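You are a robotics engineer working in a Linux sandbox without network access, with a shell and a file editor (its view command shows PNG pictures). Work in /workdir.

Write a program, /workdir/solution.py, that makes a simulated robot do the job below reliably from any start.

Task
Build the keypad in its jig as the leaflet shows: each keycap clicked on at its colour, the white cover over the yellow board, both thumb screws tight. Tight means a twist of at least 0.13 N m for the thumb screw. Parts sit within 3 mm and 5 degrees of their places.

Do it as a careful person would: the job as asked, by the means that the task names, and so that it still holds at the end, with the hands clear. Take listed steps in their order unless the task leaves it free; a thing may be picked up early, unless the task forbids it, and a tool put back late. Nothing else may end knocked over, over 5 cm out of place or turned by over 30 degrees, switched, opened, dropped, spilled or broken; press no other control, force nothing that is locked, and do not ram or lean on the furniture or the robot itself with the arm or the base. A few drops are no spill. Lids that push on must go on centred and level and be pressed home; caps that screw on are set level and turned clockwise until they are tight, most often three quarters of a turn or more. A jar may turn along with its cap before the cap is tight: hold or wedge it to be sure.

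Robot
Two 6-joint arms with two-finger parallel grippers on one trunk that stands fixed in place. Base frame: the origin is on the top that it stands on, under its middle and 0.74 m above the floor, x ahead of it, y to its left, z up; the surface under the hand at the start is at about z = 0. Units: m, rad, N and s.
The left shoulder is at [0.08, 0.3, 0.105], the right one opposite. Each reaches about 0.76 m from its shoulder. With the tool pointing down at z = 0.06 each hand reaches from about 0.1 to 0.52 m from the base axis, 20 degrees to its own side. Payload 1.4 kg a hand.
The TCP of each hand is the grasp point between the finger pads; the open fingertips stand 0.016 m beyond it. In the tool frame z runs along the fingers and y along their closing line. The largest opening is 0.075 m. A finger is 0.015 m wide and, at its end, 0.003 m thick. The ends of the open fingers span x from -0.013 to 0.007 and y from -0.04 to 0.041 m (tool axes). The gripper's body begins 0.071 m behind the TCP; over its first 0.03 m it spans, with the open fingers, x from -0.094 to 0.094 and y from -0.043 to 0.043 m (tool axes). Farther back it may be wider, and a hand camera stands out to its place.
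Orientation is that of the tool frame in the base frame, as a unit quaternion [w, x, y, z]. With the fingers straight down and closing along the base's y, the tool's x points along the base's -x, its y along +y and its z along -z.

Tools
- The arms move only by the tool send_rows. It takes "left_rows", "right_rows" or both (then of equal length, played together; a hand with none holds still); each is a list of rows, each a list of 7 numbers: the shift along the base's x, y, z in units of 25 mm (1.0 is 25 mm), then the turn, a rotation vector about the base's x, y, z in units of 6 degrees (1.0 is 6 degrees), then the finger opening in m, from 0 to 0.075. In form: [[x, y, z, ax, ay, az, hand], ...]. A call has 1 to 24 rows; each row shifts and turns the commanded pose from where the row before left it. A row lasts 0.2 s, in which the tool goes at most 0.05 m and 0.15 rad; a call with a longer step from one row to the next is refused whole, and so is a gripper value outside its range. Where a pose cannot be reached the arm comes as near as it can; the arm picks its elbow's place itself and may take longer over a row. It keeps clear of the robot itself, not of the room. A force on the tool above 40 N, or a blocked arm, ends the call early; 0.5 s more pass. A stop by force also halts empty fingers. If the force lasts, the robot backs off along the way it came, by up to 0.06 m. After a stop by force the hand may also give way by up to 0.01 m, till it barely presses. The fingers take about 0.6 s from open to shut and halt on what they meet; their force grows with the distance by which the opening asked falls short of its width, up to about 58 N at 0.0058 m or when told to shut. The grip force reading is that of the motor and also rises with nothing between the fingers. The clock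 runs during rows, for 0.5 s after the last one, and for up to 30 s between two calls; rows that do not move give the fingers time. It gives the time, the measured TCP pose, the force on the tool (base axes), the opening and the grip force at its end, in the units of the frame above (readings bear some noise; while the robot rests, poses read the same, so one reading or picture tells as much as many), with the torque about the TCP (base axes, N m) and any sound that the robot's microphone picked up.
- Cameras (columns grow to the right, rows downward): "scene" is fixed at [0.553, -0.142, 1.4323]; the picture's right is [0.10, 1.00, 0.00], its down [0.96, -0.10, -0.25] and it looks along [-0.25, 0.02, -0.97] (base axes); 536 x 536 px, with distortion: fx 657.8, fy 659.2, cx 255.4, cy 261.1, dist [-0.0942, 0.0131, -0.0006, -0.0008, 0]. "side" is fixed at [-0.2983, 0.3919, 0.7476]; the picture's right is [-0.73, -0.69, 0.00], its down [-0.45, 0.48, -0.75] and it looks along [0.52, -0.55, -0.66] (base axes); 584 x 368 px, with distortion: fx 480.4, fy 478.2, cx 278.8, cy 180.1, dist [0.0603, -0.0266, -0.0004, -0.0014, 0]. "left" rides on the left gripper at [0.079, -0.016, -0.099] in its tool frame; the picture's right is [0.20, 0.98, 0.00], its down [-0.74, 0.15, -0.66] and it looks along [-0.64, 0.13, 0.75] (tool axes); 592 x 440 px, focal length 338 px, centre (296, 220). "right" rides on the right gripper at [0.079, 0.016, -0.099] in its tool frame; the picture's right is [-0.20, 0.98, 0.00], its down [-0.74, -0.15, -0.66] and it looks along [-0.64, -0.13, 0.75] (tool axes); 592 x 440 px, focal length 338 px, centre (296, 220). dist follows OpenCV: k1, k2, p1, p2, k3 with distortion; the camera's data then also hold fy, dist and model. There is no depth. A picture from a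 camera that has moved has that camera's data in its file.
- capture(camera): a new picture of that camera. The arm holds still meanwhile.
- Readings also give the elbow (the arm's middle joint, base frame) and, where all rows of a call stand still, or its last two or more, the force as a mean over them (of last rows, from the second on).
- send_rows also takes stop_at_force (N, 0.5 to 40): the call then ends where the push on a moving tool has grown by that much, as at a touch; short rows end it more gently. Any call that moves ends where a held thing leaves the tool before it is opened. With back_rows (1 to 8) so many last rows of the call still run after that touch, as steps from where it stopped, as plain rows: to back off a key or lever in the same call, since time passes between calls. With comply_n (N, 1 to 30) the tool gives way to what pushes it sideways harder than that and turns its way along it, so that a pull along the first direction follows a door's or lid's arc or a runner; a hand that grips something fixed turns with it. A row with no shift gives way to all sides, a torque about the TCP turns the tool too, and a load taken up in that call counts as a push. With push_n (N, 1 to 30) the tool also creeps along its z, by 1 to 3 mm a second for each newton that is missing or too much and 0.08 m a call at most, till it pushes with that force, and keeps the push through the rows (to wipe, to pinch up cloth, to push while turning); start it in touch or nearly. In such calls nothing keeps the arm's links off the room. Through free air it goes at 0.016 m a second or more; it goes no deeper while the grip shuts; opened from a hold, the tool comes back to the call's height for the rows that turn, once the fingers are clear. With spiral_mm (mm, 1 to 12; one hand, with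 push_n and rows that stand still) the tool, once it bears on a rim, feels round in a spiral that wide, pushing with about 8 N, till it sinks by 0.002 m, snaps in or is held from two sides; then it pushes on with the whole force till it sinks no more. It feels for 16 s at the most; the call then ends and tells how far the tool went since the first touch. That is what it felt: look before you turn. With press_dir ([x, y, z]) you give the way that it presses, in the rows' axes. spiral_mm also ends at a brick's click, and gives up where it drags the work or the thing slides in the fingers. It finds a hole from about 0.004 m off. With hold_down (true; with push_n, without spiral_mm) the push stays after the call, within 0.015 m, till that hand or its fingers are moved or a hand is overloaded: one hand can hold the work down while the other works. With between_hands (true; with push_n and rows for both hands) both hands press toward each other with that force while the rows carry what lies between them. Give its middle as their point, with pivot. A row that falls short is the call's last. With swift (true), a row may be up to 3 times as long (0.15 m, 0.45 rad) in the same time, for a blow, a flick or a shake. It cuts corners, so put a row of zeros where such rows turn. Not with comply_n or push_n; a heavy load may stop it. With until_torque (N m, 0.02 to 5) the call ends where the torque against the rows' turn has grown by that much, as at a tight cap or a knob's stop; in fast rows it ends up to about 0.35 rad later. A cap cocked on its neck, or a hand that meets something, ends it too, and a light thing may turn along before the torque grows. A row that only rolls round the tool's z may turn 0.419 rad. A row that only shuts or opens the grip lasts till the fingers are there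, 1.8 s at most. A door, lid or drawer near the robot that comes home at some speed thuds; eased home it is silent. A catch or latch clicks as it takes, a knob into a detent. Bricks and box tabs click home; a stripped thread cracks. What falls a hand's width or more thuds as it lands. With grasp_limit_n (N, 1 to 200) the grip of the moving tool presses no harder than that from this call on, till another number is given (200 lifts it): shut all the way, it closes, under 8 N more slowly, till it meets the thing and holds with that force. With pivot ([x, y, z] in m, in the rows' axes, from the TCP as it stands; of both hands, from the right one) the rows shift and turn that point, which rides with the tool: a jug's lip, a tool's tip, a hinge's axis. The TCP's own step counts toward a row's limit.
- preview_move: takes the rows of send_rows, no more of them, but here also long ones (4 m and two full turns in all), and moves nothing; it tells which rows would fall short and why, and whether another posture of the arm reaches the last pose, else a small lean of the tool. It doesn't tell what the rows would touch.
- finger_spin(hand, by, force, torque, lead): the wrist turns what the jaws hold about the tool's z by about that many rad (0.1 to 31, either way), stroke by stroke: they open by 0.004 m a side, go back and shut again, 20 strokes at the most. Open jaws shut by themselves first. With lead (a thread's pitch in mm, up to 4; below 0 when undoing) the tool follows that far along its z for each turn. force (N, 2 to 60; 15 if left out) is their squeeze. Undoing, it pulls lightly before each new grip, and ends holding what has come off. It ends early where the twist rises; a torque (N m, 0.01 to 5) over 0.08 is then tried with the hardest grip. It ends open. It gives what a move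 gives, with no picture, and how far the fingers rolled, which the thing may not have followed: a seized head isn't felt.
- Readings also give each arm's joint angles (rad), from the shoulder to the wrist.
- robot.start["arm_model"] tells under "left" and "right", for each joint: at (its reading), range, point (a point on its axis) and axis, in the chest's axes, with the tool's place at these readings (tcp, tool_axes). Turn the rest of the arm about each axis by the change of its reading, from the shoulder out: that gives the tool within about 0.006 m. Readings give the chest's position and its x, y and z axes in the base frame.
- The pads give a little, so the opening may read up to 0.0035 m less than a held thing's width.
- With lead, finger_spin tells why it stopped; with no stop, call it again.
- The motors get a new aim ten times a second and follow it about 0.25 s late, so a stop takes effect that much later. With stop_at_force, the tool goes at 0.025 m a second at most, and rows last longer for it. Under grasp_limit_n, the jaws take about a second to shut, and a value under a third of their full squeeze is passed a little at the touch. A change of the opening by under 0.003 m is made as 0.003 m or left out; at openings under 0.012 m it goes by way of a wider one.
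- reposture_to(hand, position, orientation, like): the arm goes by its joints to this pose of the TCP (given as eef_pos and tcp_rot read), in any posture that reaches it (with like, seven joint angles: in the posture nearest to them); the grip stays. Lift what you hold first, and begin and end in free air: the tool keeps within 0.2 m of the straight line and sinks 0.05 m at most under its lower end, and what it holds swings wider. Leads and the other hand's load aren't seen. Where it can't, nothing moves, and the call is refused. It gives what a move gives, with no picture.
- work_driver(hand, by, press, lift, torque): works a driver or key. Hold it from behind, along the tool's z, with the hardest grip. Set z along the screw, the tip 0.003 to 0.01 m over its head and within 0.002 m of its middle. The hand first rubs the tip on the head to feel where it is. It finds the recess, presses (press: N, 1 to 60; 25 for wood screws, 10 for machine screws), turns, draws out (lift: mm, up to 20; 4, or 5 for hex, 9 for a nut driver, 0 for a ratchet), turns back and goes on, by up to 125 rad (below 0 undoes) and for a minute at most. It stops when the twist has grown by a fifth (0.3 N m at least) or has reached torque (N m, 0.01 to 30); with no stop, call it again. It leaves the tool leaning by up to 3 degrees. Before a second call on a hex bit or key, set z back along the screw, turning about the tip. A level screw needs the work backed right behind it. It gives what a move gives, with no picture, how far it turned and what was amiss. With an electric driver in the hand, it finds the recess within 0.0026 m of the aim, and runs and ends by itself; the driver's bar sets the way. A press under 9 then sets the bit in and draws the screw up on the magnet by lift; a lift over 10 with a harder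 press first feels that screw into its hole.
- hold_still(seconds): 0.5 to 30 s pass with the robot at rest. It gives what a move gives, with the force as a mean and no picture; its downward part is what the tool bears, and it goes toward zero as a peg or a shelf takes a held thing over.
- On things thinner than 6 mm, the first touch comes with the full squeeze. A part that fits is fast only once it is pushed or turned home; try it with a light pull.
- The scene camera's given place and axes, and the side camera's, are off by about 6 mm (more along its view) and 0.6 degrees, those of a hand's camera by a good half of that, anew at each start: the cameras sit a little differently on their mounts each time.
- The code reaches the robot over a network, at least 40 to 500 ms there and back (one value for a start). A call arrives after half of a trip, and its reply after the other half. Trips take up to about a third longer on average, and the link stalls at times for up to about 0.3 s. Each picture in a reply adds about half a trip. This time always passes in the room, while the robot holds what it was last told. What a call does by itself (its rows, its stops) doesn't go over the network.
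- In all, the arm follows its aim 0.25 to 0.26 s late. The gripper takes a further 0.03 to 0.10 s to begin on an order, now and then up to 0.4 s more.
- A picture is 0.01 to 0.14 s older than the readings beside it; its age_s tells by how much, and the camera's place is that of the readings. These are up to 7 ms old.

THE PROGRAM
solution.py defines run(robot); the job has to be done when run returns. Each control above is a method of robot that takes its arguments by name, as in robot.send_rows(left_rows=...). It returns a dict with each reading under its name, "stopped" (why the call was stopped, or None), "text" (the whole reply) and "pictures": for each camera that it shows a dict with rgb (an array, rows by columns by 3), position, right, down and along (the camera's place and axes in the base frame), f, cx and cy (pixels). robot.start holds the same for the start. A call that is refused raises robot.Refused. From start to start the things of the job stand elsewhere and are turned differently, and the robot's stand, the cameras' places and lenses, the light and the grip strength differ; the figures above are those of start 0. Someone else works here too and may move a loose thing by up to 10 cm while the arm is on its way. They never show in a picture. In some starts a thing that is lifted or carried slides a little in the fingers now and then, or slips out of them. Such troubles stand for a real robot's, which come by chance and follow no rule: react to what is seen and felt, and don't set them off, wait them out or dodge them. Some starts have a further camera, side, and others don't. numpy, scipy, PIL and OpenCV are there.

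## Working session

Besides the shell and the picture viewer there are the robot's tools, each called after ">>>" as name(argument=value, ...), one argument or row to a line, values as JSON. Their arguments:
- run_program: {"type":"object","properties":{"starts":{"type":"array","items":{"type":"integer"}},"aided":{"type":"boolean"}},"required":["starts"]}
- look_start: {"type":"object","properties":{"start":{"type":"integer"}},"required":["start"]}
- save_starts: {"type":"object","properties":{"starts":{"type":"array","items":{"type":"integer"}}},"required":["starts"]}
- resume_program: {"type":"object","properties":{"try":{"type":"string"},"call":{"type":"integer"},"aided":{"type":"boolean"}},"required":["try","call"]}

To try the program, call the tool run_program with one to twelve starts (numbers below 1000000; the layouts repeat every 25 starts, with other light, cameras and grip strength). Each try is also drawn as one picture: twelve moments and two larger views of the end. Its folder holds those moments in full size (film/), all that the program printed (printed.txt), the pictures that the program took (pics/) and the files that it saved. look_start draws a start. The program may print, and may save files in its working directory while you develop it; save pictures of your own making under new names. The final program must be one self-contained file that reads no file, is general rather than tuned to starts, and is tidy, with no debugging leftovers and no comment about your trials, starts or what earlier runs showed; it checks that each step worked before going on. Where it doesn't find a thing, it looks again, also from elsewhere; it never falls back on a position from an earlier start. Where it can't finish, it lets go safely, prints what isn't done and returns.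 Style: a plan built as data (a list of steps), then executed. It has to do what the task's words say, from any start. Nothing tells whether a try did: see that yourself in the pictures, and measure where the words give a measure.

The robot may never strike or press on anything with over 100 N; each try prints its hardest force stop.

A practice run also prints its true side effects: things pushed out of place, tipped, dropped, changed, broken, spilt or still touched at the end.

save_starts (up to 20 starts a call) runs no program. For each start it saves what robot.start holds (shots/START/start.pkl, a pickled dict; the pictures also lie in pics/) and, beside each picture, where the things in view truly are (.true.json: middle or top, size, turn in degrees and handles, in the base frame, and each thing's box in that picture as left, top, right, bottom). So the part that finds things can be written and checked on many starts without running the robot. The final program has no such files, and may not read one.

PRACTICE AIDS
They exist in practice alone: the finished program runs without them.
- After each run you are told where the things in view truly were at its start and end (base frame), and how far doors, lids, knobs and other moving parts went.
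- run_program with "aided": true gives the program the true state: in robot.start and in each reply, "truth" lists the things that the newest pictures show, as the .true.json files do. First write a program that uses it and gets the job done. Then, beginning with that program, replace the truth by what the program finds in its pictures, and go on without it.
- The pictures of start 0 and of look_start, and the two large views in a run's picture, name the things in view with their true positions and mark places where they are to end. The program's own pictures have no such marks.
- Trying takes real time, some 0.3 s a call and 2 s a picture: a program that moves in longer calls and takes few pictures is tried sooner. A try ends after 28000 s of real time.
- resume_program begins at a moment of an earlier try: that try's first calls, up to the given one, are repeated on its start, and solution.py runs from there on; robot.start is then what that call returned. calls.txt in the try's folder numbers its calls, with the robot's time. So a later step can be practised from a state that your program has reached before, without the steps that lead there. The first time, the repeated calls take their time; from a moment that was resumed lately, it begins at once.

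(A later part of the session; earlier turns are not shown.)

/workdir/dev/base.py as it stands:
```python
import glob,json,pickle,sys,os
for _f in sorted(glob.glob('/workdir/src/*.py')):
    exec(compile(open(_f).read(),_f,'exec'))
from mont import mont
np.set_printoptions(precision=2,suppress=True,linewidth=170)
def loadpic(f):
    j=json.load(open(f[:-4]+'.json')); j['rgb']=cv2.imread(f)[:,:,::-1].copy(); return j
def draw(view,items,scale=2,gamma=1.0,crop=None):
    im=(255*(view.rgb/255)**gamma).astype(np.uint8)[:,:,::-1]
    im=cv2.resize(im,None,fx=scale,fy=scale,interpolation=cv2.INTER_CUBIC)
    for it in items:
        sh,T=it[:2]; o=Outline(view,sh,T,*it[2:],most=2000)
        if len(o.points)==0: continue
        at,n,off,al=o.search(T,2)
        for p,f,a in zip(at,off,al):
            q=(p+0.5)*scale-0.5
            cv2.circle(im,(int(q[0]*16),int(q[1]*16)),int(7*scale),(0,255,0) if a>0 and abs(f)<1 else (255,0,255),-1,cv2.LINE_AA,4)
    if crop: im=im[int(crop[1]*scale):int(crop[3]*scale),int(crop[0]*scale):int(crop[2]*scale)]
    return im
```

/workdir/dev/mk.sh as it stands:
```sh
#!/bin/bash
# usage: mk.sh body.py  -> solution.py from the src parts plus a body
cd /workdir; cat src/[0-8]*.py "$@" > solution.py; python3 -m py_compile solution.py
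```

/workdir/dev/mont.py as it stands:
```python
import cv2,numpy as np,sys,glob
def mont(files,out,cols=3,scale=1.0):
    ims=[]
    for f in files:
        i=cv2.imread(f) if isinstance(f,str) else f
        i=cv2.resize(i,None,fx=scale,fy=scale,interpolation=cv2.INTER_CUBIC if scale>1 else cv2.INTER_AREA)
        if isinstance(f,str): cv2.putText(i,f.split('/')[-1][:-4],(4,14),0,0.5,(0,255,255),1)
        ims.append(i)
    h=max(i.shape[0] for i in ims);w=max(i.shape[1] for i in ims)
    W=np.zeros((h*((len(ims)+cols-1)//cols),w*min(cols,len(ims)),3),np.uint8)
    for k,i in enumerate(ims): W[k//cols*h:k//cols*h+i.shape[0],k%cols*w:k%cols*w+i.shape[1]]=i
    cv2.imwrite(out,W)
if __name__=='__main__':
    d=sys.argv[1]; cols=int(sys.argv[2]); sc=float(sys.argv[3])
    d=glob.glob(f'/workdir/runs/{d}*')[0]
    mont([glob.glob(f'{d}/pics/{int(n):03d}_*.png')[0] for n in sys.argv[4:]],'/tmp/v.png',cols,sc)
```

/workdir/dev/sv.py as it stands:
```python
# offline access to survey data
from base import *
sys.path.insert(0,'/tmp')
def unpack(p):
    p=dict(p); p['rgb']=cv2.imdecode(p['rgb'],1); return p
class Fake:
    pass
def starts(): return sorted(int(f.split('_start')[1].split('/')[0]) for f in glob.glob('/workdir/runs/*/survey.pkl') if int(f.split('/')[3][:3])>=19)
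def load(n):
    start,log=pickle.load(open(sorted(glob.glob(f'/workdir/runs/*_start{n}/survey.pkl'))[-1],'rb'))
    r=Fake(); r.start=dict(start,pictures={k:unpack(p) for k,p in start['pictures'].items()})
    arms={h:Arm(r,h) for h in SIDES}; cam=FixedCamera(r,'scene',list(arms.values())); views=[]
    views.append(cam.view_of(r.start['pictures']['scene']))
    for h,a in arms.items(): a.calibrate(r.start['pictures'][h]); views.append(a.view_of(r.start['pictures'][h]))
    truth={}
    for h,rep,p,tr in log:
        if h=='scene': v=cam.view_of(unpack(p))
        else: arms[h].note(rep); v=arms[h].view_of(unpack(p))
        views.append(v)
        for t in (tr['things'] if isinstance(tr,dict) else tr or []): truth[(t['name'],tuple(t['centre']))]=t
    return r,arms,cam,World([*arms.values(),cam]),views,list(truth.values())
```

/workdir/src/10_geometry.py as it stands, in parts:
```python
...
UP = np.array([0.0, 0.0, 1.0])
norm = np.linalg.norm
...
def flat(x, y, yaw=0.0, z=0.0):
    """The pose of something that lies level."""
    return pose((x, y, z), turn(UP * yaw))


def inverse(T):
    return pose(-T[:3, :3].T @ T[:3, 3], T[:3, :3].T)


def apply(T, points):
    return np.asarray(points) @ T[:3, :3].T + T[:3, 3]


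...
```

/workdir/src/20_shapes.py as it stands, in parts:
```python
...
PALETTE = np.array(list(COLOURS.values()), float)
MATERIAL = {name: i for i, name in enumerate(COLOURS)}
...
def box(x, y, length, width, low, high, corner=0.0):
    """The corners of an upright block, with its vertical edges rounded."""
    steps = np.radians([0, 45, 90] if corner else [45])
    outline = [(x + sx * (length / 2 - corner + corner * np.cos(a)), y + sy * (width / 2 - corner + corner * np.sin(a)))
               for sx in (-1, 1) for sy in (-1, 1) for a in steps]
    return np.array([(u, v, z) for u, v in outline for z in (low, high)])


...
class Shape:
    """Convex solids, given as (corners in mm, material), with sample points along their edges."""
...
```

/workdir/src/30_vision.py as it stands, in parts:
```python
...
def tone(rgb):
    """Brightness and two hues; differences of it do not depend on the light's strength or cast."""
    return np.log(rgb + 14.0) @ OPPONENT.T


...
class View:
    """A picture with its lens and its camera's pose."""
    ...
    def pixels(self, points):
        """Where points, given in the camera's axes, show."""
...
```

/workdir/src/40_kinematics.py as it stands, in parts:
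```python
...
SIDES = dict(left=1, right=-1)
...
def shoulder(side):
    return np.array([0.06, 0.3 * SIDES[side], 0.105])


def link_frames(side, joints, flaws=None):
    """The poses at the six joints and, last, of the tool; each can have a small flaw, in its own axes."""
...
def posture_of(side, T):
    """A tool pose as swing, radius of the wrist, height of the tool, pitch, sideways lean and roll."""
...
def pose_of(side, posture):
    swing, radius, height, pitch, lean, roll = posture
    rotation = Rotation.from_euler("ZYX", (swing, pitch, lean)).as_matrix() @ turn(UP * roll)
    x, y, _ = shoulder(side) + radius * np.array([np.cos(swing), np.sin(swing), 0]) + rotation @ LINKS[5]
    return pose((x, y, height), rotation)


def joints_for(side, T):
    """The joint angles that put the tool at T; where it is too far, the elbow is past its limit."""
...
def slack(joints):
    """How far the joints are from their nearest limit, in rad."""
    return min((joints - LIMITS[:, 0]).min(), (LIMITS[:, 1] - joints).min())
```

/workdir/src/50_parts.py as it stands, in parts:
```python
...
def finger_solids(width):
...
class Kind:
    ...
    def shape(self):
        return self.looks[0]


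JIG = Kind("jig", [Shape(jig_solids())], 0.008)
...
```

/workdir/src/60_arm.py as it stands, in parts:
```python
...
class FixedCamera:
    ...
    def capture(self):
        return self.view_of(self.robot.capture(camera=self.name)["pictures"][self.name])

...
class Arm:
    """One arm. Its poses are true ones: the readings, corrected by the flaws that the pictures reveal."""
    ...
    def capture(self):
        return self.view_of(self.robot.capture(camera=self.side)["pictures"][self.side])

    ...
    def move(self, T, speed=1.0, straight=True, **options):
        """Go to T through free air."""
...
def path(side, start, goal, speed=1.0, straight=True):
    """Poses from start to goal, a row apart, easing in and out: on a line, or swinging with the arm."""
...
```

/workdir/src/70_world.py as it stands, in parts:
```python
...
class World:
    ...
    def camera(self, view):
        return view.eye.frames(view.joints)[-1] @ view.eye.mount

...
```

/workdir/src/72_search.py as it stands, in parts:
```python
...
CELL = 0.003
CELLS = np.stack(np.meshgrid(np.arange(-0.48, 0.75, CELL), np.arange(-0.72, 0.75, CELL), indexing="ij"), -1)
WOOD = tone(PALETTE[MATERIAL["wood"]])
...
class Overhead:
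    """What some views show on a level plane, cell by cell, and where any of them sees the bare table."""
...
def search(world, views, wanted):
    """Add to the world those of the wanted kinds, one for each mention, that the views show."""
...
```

```bash
cd /workdir; cat > /tmp/fitself.py <<'E'
import sys; sys.path.insert(0,'/workdir/dev')
from base import *
import re
from scipy.optimize import differential_evolution
log=pickle.load(open('runs/020_start2/prev.pkl','rb'))
D=[]
for h,x,y,lean,yaw,P,text,o in log:
    if h=='left' and y<0: continue
    rows=[] if 'every row' in text else [int(r) for r in re.search(r'row ([\d, ]+) \(',text).group(1).split(',')]
    if rows and 'body' not in text: continue
    first=min(rows) if rows else 7
    for n,T in enumerate(P,1):
        if n<=first and n>=4: D.append((h,T,n==first,abs(y)<0.1))
print(len(D),sum(d[2] for d in D))
def seg(p,a,b):
    t=np.clip((p-a)@(b-a)/((b-a)@(b-a)),0,1); return norm(p-a-t[:,None]*(b-a),axis=1)
parts=dict(fing=Shape(finger_solids(25),8).points,rail=Shape([(box(-40,0,100,140,-95,-60),'black')],10).points,rail43=Shape([(box(-40,0,100,86,-101,-71),'black')],10).points,cam=Shape([(box(55,0,100,50,-115,-82),'black')],10).points,body=Shape([(box(-44,0,64,64,-195,-95),'black')],10).points)
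F=[]
for h,T,bad,pole in D:
    q=joints_for(h,T); fr=link_frames(h,q); f=[]
    for k,p in parts.items():
        p=apply(T,p); s=shoulder(h)
        if pole: f+=[norm(p[:,:2],axis=1).min(),seg(p,np.zeros(3),UP*0.03).min()]
        else: f+=[seg(p,s*(1,1,0),s).min(),seg(p,fr[1][:3,3],fr[2][:3,3]).min()]
    if pole: f+=[norm(fr[n][:2,3]) for n in (3,4)]+[norm(apply(fr[4],(0,0,0))[:2]+0.092*np.array([np.cos(q[0]),np.sin(q[0])]))]
    F.append(f)
for pole in (0,1):
    X=np.array([f for f,d in zip(F,D) if d[3]==pole])*1e3; Y=np.array([d[2] for d in D if d[3]==pole])
    print('pole',pole,len(Y),Y.sum(),'min over good',X[~Y].min(0).round(), 'explained',(X[Y]<X[~Y].min(0)).any(1).mean(),(X[Y]<X[~Y].min(0)).mean(0).round(2))
print(list(parts))
E
python3 /tmp/fitself.py
```

```text
982 256
pole 0 567 194 min over good [53. 39. 28. 12. 55. 39. 25.  3. 81. 61.] explained 0.7835051546391752 [0.54 0.59 0.53 0.44 0.63 0.65 0.15 0.03 0.66 0.64]
pole 1 415 62 min over good [11. 54.  0. 49.  3. 62.  1. 46.  1. 94. 42. 33. 19.] explained 0.24193548387096775 [0.05 0.13 0.   0.08 0.03 0.05 0.   0.   0.   0.05 0.02 0.02 0.  ]
['fing', 'rail', 'rail43', 'cam', 'body']
```

```bash
cd /workdir; cat > /tmp/pole.py <<'E'
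import sys; sys.path.insert(0,'/workdir/dev')
from sv import *
r,arms,cam,w,views,truth=load(29)
ims=[]
sel=[views[-1]]+[v for v in views if v.joints is not None and abs(v.joints[0]*SIDES[v.eye.side]+1.43)<0.1]
if 'side' in r.start['pictures']:
    v=View(r.start['pictures']['side']); v.eye=None; sel.append(v)
else:
    v=View(loadpic('start0/pics/000_side.png')); v.eye=None; sel.append(v)
for v in sel:
    C=w.camera(v) if v.eye else v.T
    im=cv2.resize((255*(v.rgb/255)**0.7).astype(np.uint8)[:,:,::-1],None,fx=1.3,fy=1.3)
    for a,col in ((0,(0,0,255)),(10,(0,255,255)),(20,(0,255,0)),(30,(255,0,0))):
        P=np.array([(-np.tan(np.radians(a))*z,0,z) for z in np.arange(0,0.8,0.05)]); P=apply(inverse(C),P); P=P[P[:,2]>0.03]
        for p in v.pixels(P): cv2.circle(im,tuple(int(x) for x in p*1.3),2,col,-1)
    for h in SIDES:
        P=apply(inverse(C),np.array([shoulder(h)*(1,1,0)+(dx,dy,0) for dx in (-0.045,0.045) for dy in (-0.105,0.105)]+[shoulder(h)])); P=P[P[:,2]>0.03]
        for p in v.pixels(P): cv2.circle(im,tuple(int(x) for x in p*1.3),3,(255,0,255),-1)
    ims.append(cv2.copyMakeBorder(im[:560,:770],0,max(0,560-im.shape[0]),0,max(0,770-im.shape[1]),0))
cv2.imwrite('/tmp/v.png',np.vstack([np.hstack(ims[:2]),np.hstack(ims[2:4])]))
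E
python3 /tmp/pole.py
```

```text
(no output)
```

View /tmp/v.png

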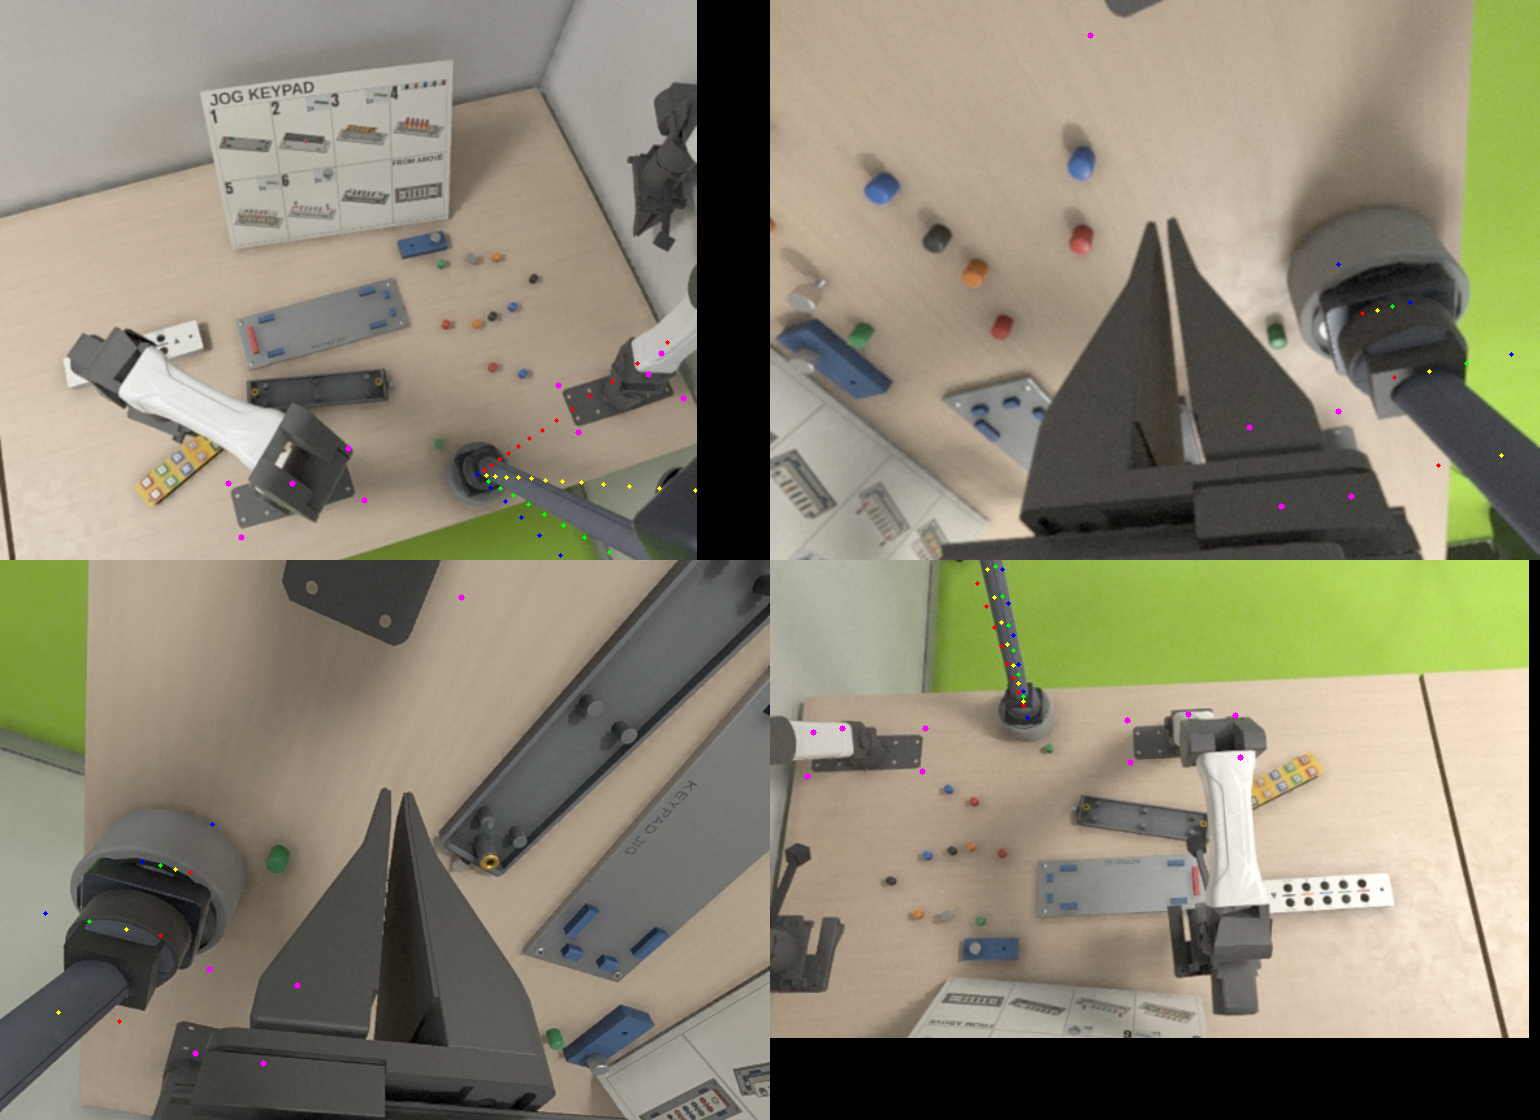

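```bash
cd /workdir; cat >> /tmp/fitself.py <<'E'
for h,x,y,lean,yaw,P,text,o in log:
    if h=='right' and x in (0.135,0.156):
        rows=[] if 'every row' in text else [int(r) for r in re.search(r'row ([\d, ]+) \(',text).group(1).split(',')]
        T=P[-1]; q=joints_for(h,T); fr=link_frames(h,q); f=[]
        for k,p in parts.items():
            p=apply(T,p); s=shoulder(h); f+=[seg(p,s*(1,1,0),s).min(),seg(p,fr[1][:3,3],fr[2][:3,3]).min()]
        f=np.array(f)*1e3
        if x==0.135 and (6 not in rows or (f[[0,1,4,5,8,9]]>(50,35,50,35,70,55)).all()): print(x,lean,yaw,rows,f.round(),np.degrees(q).round())
E
python3 /tmp/fitself.py | tail -n +5
```

```text
0.135 -36 0 [3, 5, 6] [ 71.  96. 112.  97. 118. 100.  64.  17. 150. 130.] [ -3.  13. 134.  69.   2.  -2.]
0.135 -36 20 [3, 5, 6] [ 66.  90. 104.  89. 110.  93.  60.  14. 142. 123.] [ 11.  12. 136.  68.   6.  -8.]
0.135 -36 40 [5, 6] [ 63.  79.  88.  75.  96.  79.  58.  23. 129. 110.] [ 24.   9. 139.  67.   9. -13.]
0.135 -36 60 [5, 6] [ 60.  63.  66.  56.  79.  62.  57.  35. 112.  94.] [ 38.   6. 143.  65.  13. -18.]
0.135 -36 80 [5, 6] [54. 47. 41. 36. 59. 43. 55. 41. 92. 73.] [ 53.   1. 147.  64.  16. -23.]
0.135 -36 260 [5, 6] [50. 43. 35. 31. 54. 38. 54. 41. 87. 67.] [-72.  -0. 149.  64. -16.  24.]
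0.135 -36 280 [] [ 60.  59.  60.  51.  74.  58.  57.  37. 108.  89.] [-56.   5. 144.  65. -14.  19.]
0.135 -36 300 [] [ 62.  76.  83.  71.  92.  75.  58.  26. 126. 107.] [-42.   9. 139.  67. -10.  14.]
0.135 -36 320 [3] [ 65.  88. 101.  86. 107.  90.  59.  14. 140. 120.] [-29.  11. 136.  68.  -6.   9.]
0.135 -36 340 [3] [ 70.  95. 110.  96. 117. 100.  63.  17. 149. 129.] [-16.  13. 135.  69.  -3.   3.]
0.135 -24 0 [5, 6] [ 70.  84.  97.  81. 101.  83.  39.   1. 131. 111.] [ -3.  -1. 140.  65.   1.  -3.]
0.135 -24 20 [5, 6] [ 66.  77.  89.  74.  93.  75.  37.   7. 123. 104.] [  9.  -3. 141.  65.   4. -10.]
0.135 -24 40 [5, 6] [ 62.  63.  73.  59.  79.  61.  43.  25. 111.  91.] [ 21.  -5. 144.  64.   7. -17.]
0.135 -24 60 [5, 6] [59. 48. 51. 41. 63. 44. 49. 37. 95. 75.] [ 34.  -9. 147.  64.  10. -24.]
0.135 -24 280 [5, 6] [57. 44. 45. 35. 59. 40. 50. 39. 90. 70.] [-52. -10. 148.  64. -11.  26.]
0.135 -24 300 [] [ 61.  60.  68.  55.  76.  57.  44.  29. 108.  88.] [-40.  -6. 144.  64.  -8.  19.]
0.135 -24 320 [] [ 65.  74.  86.  71.  90.  72.  38.  12. 121. 101.] [-27.  -3. 142.  65.  -5.  12.]
0.135 -24 340 [5, 6] [ 69.  83.  96.  80. 100.  82.  39.   5. 130. 110.] [-15.  -2. 141.  65.  -2.   5.]
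0.135 -12 0 [5, 6] [ 70.  69.  81.  65.  83.  64.  21.   5. 110.  90.] [ -4. -17. 146.  63.   1.  -4.]
0.135 -12 20 [5, 6] [ 66.  61.  73.  58.  75.  57.  19.   7. 103.  83.] [  7. -18. 147.  63.   3. -13.]
0.135 -12 40 [5, 6] [61. 47. 57. 44. 62. 43. 33. 25. 91. 71.] [ 17. -21. 148.  63.   5. -22.]
0.135 -12 300 [5, 6] [59. 44. 52. 41. 58. 39. 37. 27. 88. 68.] [-35. -21. 149.  63.  -5.  25.]
0.135 -12 320 [6] [ 64.  58.  70.  55.  72.  54.  22.  11. 100.  80.] [-24. -18. 147.  63.  -3.  15.]
0.135 -12 340 [5, 6] [ 69.  68.  80.  64.  82.  63.  20.   7. 109.  89.] [-14. -17. 146.  63.  -1.   6.]
0.135 0 0 [5, 6] [69. 53. 65. 47. 65. 46. 16. 15. 88. 68.] [ -5. -33. 151.  62.  -0.  -5.]
0.135 0 20 [5, 6] [61. 45. 57. 40. 57. 40. 10.  4. 81. 61.] [  2. -34. 152.  62.  -0. -18.]
0.135 0 320 [5, 6] [58. 42. 54. 38. 54. 37. 16. 10. 78. 59.] [-19. -35. 152.  63.  -0.  21.]
0.135 0 340 [5, 6] [68. 51. 64. 46. 64. 46. 10.  9. 87. 67.] [-12. -33. 151.  62.  -0.   8.]
```

```bash
cd /workdir; python3 - <<'E'
import cv2,numpy as np,os
ims=[]
for i in (7,10,6,16,21,1):
    im=cv2.imread(f'shots/{i}/pics/000_scene.png') if os.path.exists(f'shots/{i}/pics/000_scene.png') else cv2.imread([f'shots/{i}/pics/'+f for f in os.listdir(f'shots/{i}/pics') if f.endswith('scene.png')][0])
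    im=cv2.resize((255*(im/255)**0.75).astype(np.uint8),(500,500)); cv2.putText(im,str(i),(5,25),0,0.9,(0,0,255),2); ims.append(im)
cv2.imwrite('/tmp/v.png',np.vstack([np.hstack(ims[:3]),np.hstack(ims[3:])]))
E
```

```text
(no output)
```

View /tmp/v.png

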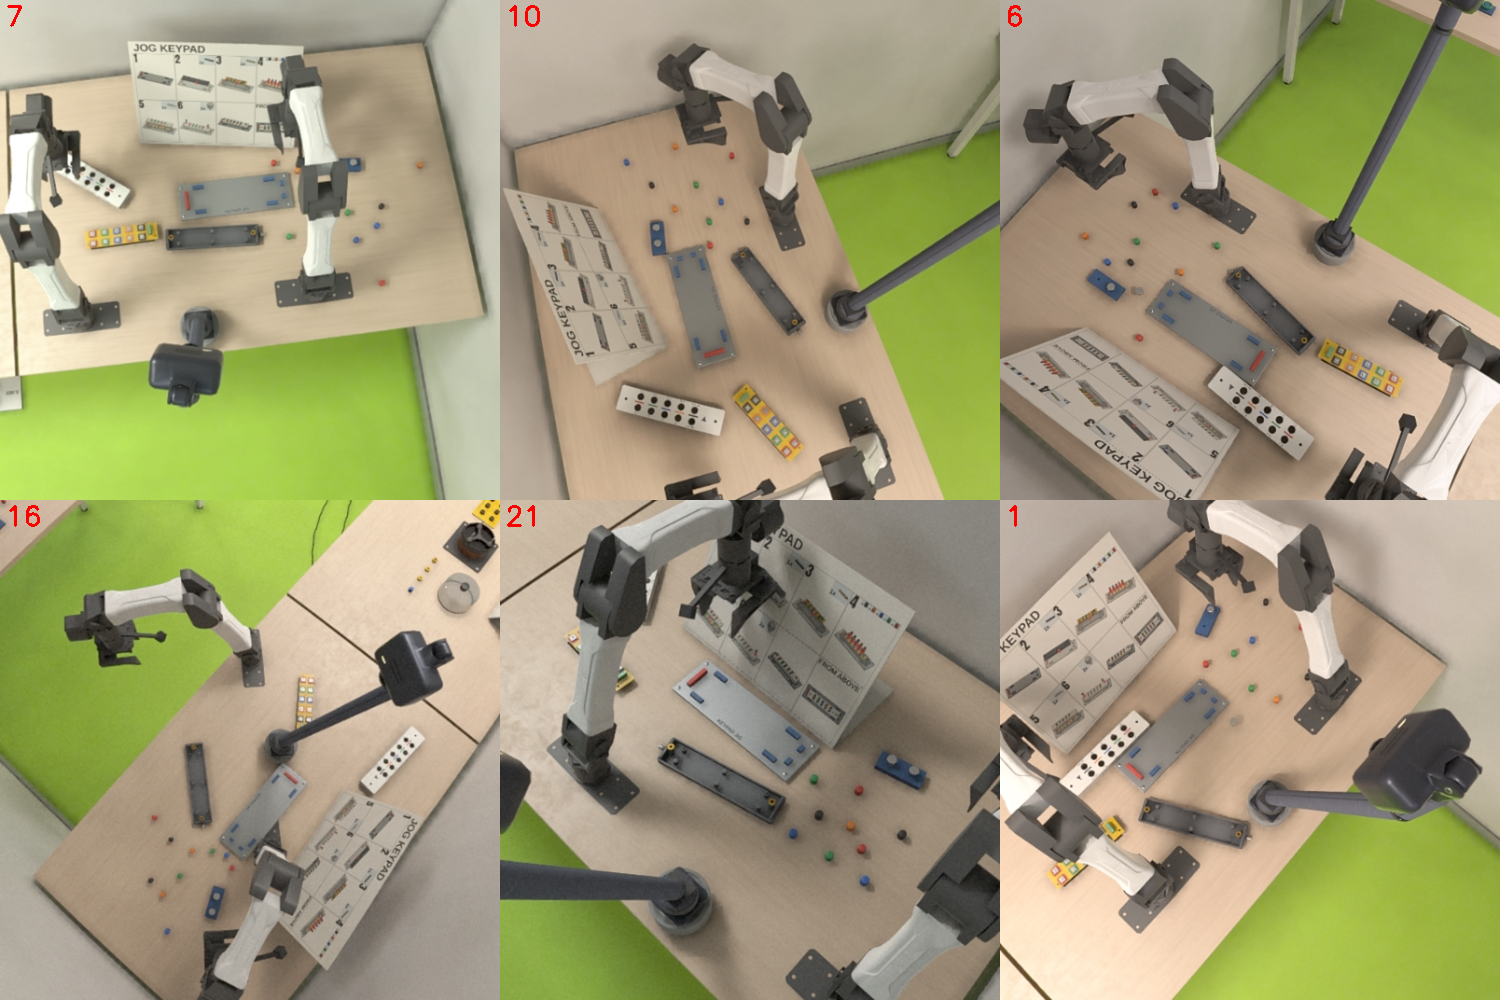

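```bash
cd /workdir; cat > /tmp/lf.py <<'E'
import sys; sys.path.insert(0,'/workdir/dev')
from sv import *
ims=[]
for n in starts():
    r,arms,cam,w,views,truth=load(n); views=[v for v in views if v.joints is None or posture_of(v.eye.side,link_frames(v.eye.side,v.joints)[-1])[1]<0.25]
    search(w,views,[JIG]); o=Overhead(w,views,0.0)
    hue=o.layers[...,1:3]; P=(tone(PALETTE[MATERIAL['paper']])-WOOD)
    a=np.clip(128+o.layers[...,:3]*[150,-900,-700],0,255).astype(np.uint8)
    b=cv2.cvtColor((o.bare*255).astype(np.uint8),cv2.COLOR_GRAY2BGR)
    for t in truth:
        if t['name']=='leaflet':
            T=flat(*t['centre'][:2],np.radians(t['yaw'])); c=apply(T,[(-.21,-.0965,0),(.21,-.0965,0),(.21,.0965,0),(-.21,.0965,0)])
            for im in (a,b): cv2.polylines(im,[((c[:,1::-1]-CELLS[0,0,::-1])/CELL).round().astype(np.int32)],True,(0,0,255),1)
    ims.append(np.vstack([a[110:],b[110:]]))
cv2.imwrite('/tmp/v.png',np.vstack([np.hstack(ims[:3]),np.hstack(ims[3:6])]))
print(P)
E
python3 /tmp/lf.py
```

```text
[ 0.1  -0.09 -0.1 ]
```

View /tmp/v.png

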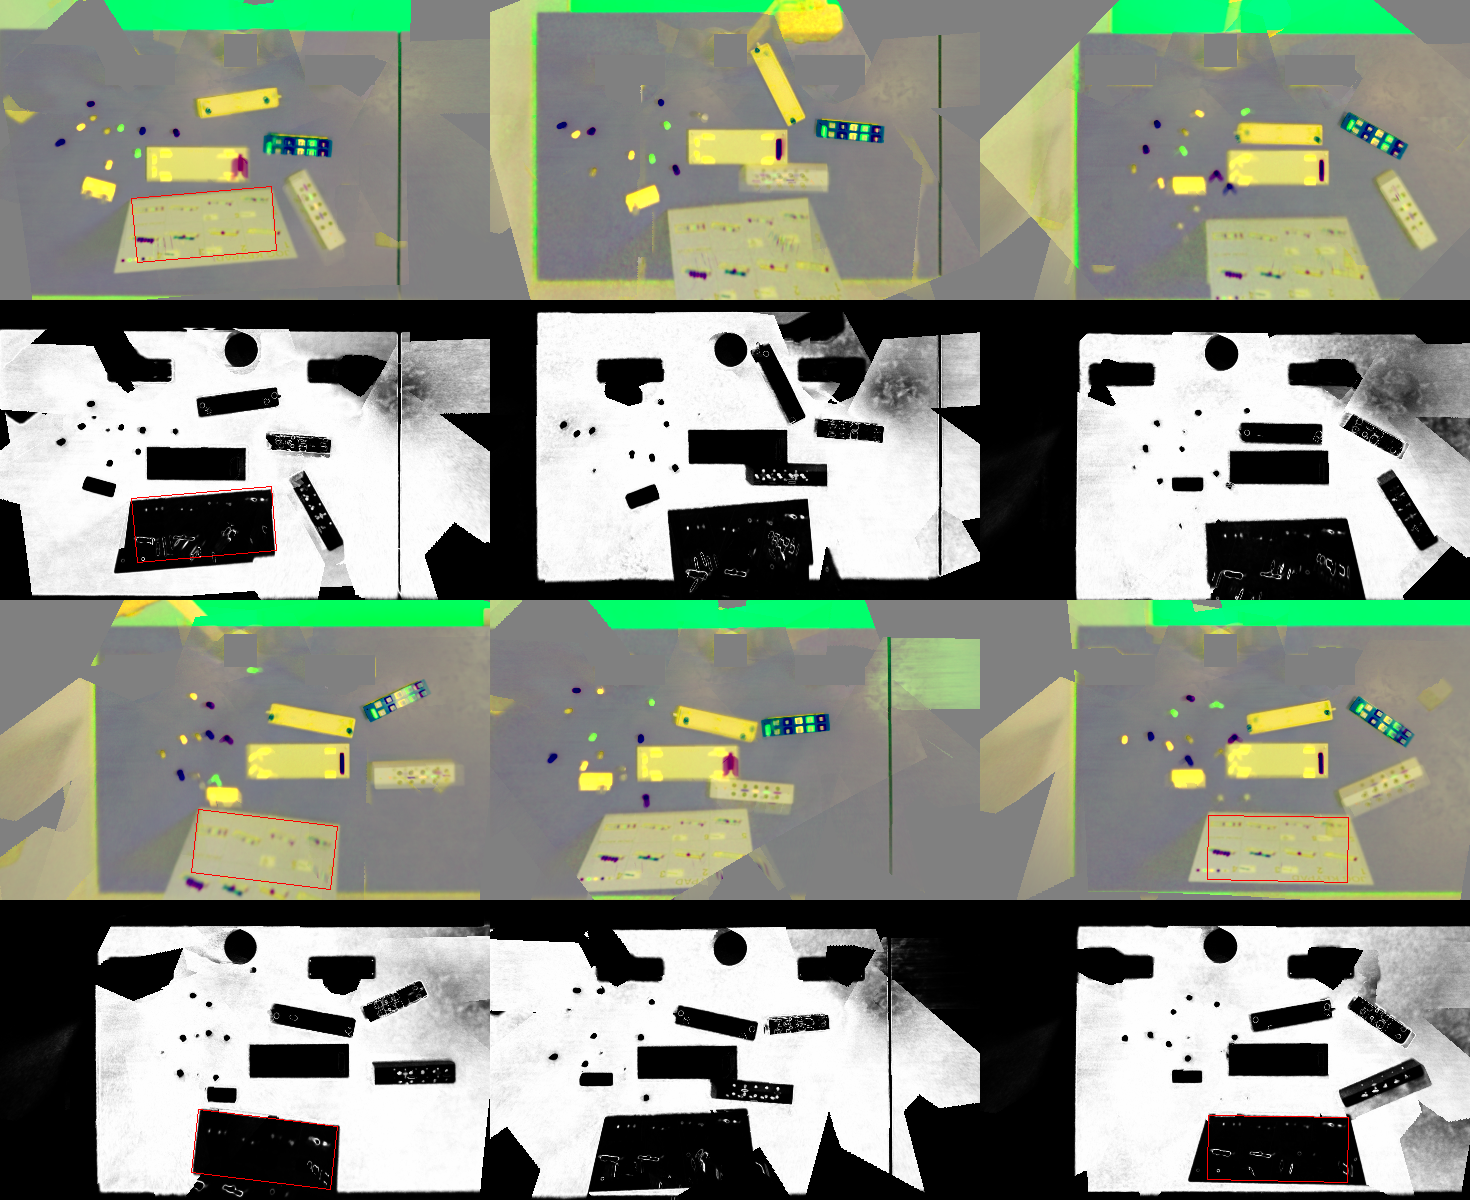

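```bash
cd /workdir; cat > dev/survey_body.py <<'E'
import pickle
def pack(p):
    p=dict(p); p['rgb']=cv2.imencode('.png',np.asarray(p['rgb']))[1]; return p
def run(robot):
    arms={h:Arm(robot,h) for h in SIDES}; log=[]
    start=dict(robot.start); start['pictures']={k:pack(p) for k,p in start['pictures'].items()}
    for h in sorted(SIDES,key=lambda h:SIDES[h]*arms[h].joints[0]):
        a=arms[h]; a.opening=0.004
        a.move(pose_of(h,(a.joints[0],0.19,0.15,np.pi,0,0)),straight=False)
        for sw,r,z,p in [(s,.19,.15,0) for s in (10,-25,-55,-82)]+[(s,.23,.1,.25) for s in (-55,0,55)]+[(s,.3,.15,0) for s in (20,-15,-50)]+[(50,.19,.15,0)]:
            a.move(pose_of(h,(np.radians(sw)*SIDES[h],r,z,np.pi+p,0,0)),straight=False)
            o=robot.capture(camera=h); log.append((h,a.reply,pack(o['pictures'][h]),o.get('truth')))
            if 'reach' in a.reply['text'] or a.reply['stopped']: print(h,sw,r,a.reply['text'][:300])
    o=robot.capture(camera='scene'); log.append(('scene',None,pack(o['pictures']['scene']),o.get('truth')))
    pickle.dump((start,log),open('survey.pkl','wb'))
E
dev/mk.sh dev/survey_body.py; python3 - <<'E'
import sys; sys.path.insert(0,'/workdir/dev')
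from base import *
for r,z,p in ((.23,.1,.25),(.21,.1,.25),(.23,.1,.3),(.19,.15,0)):
    T=pose_of('left',(0,r,z,np.pi+p,0,0)); q=joints_for('left',T); c=apply(T,(0.079,0,-0.099))
    print(np.degrees(q),slack(q),T[:3,3],c, 'sees from r',c[0]-0.06+c[2]*np.tan(np.radians(8)-p))
E
```

```text
[  0.    -4.27 118.61  79.98  -0.     0.  ] 0.13907524121807646 [0.21 0.3  0.1 ] [0.15 0.3  0.22] sees from r 0.0702945314762054
[  0.    -8.73 122.54  80.52  -0.     0.  ] 0.12970160220492954 [0.19 0.3  0.1 ] [0.13 0.3  0.22] sees from r 0.050294531476205384
[  0.    -3.25 118.91  81.53  -0.     0.  ] 0.1120644391966028 [0.2 0.3 0.1] [0.15 0.3  0.22] sees from r 0.05735302302404582
[  0.   -17.63 113.72  83.92  -0.     0.  ] 0.07034712165671242 [0.21 0.3  0.15] [0.13 0.3  0.25] sees from r 0.10199466784089548
```

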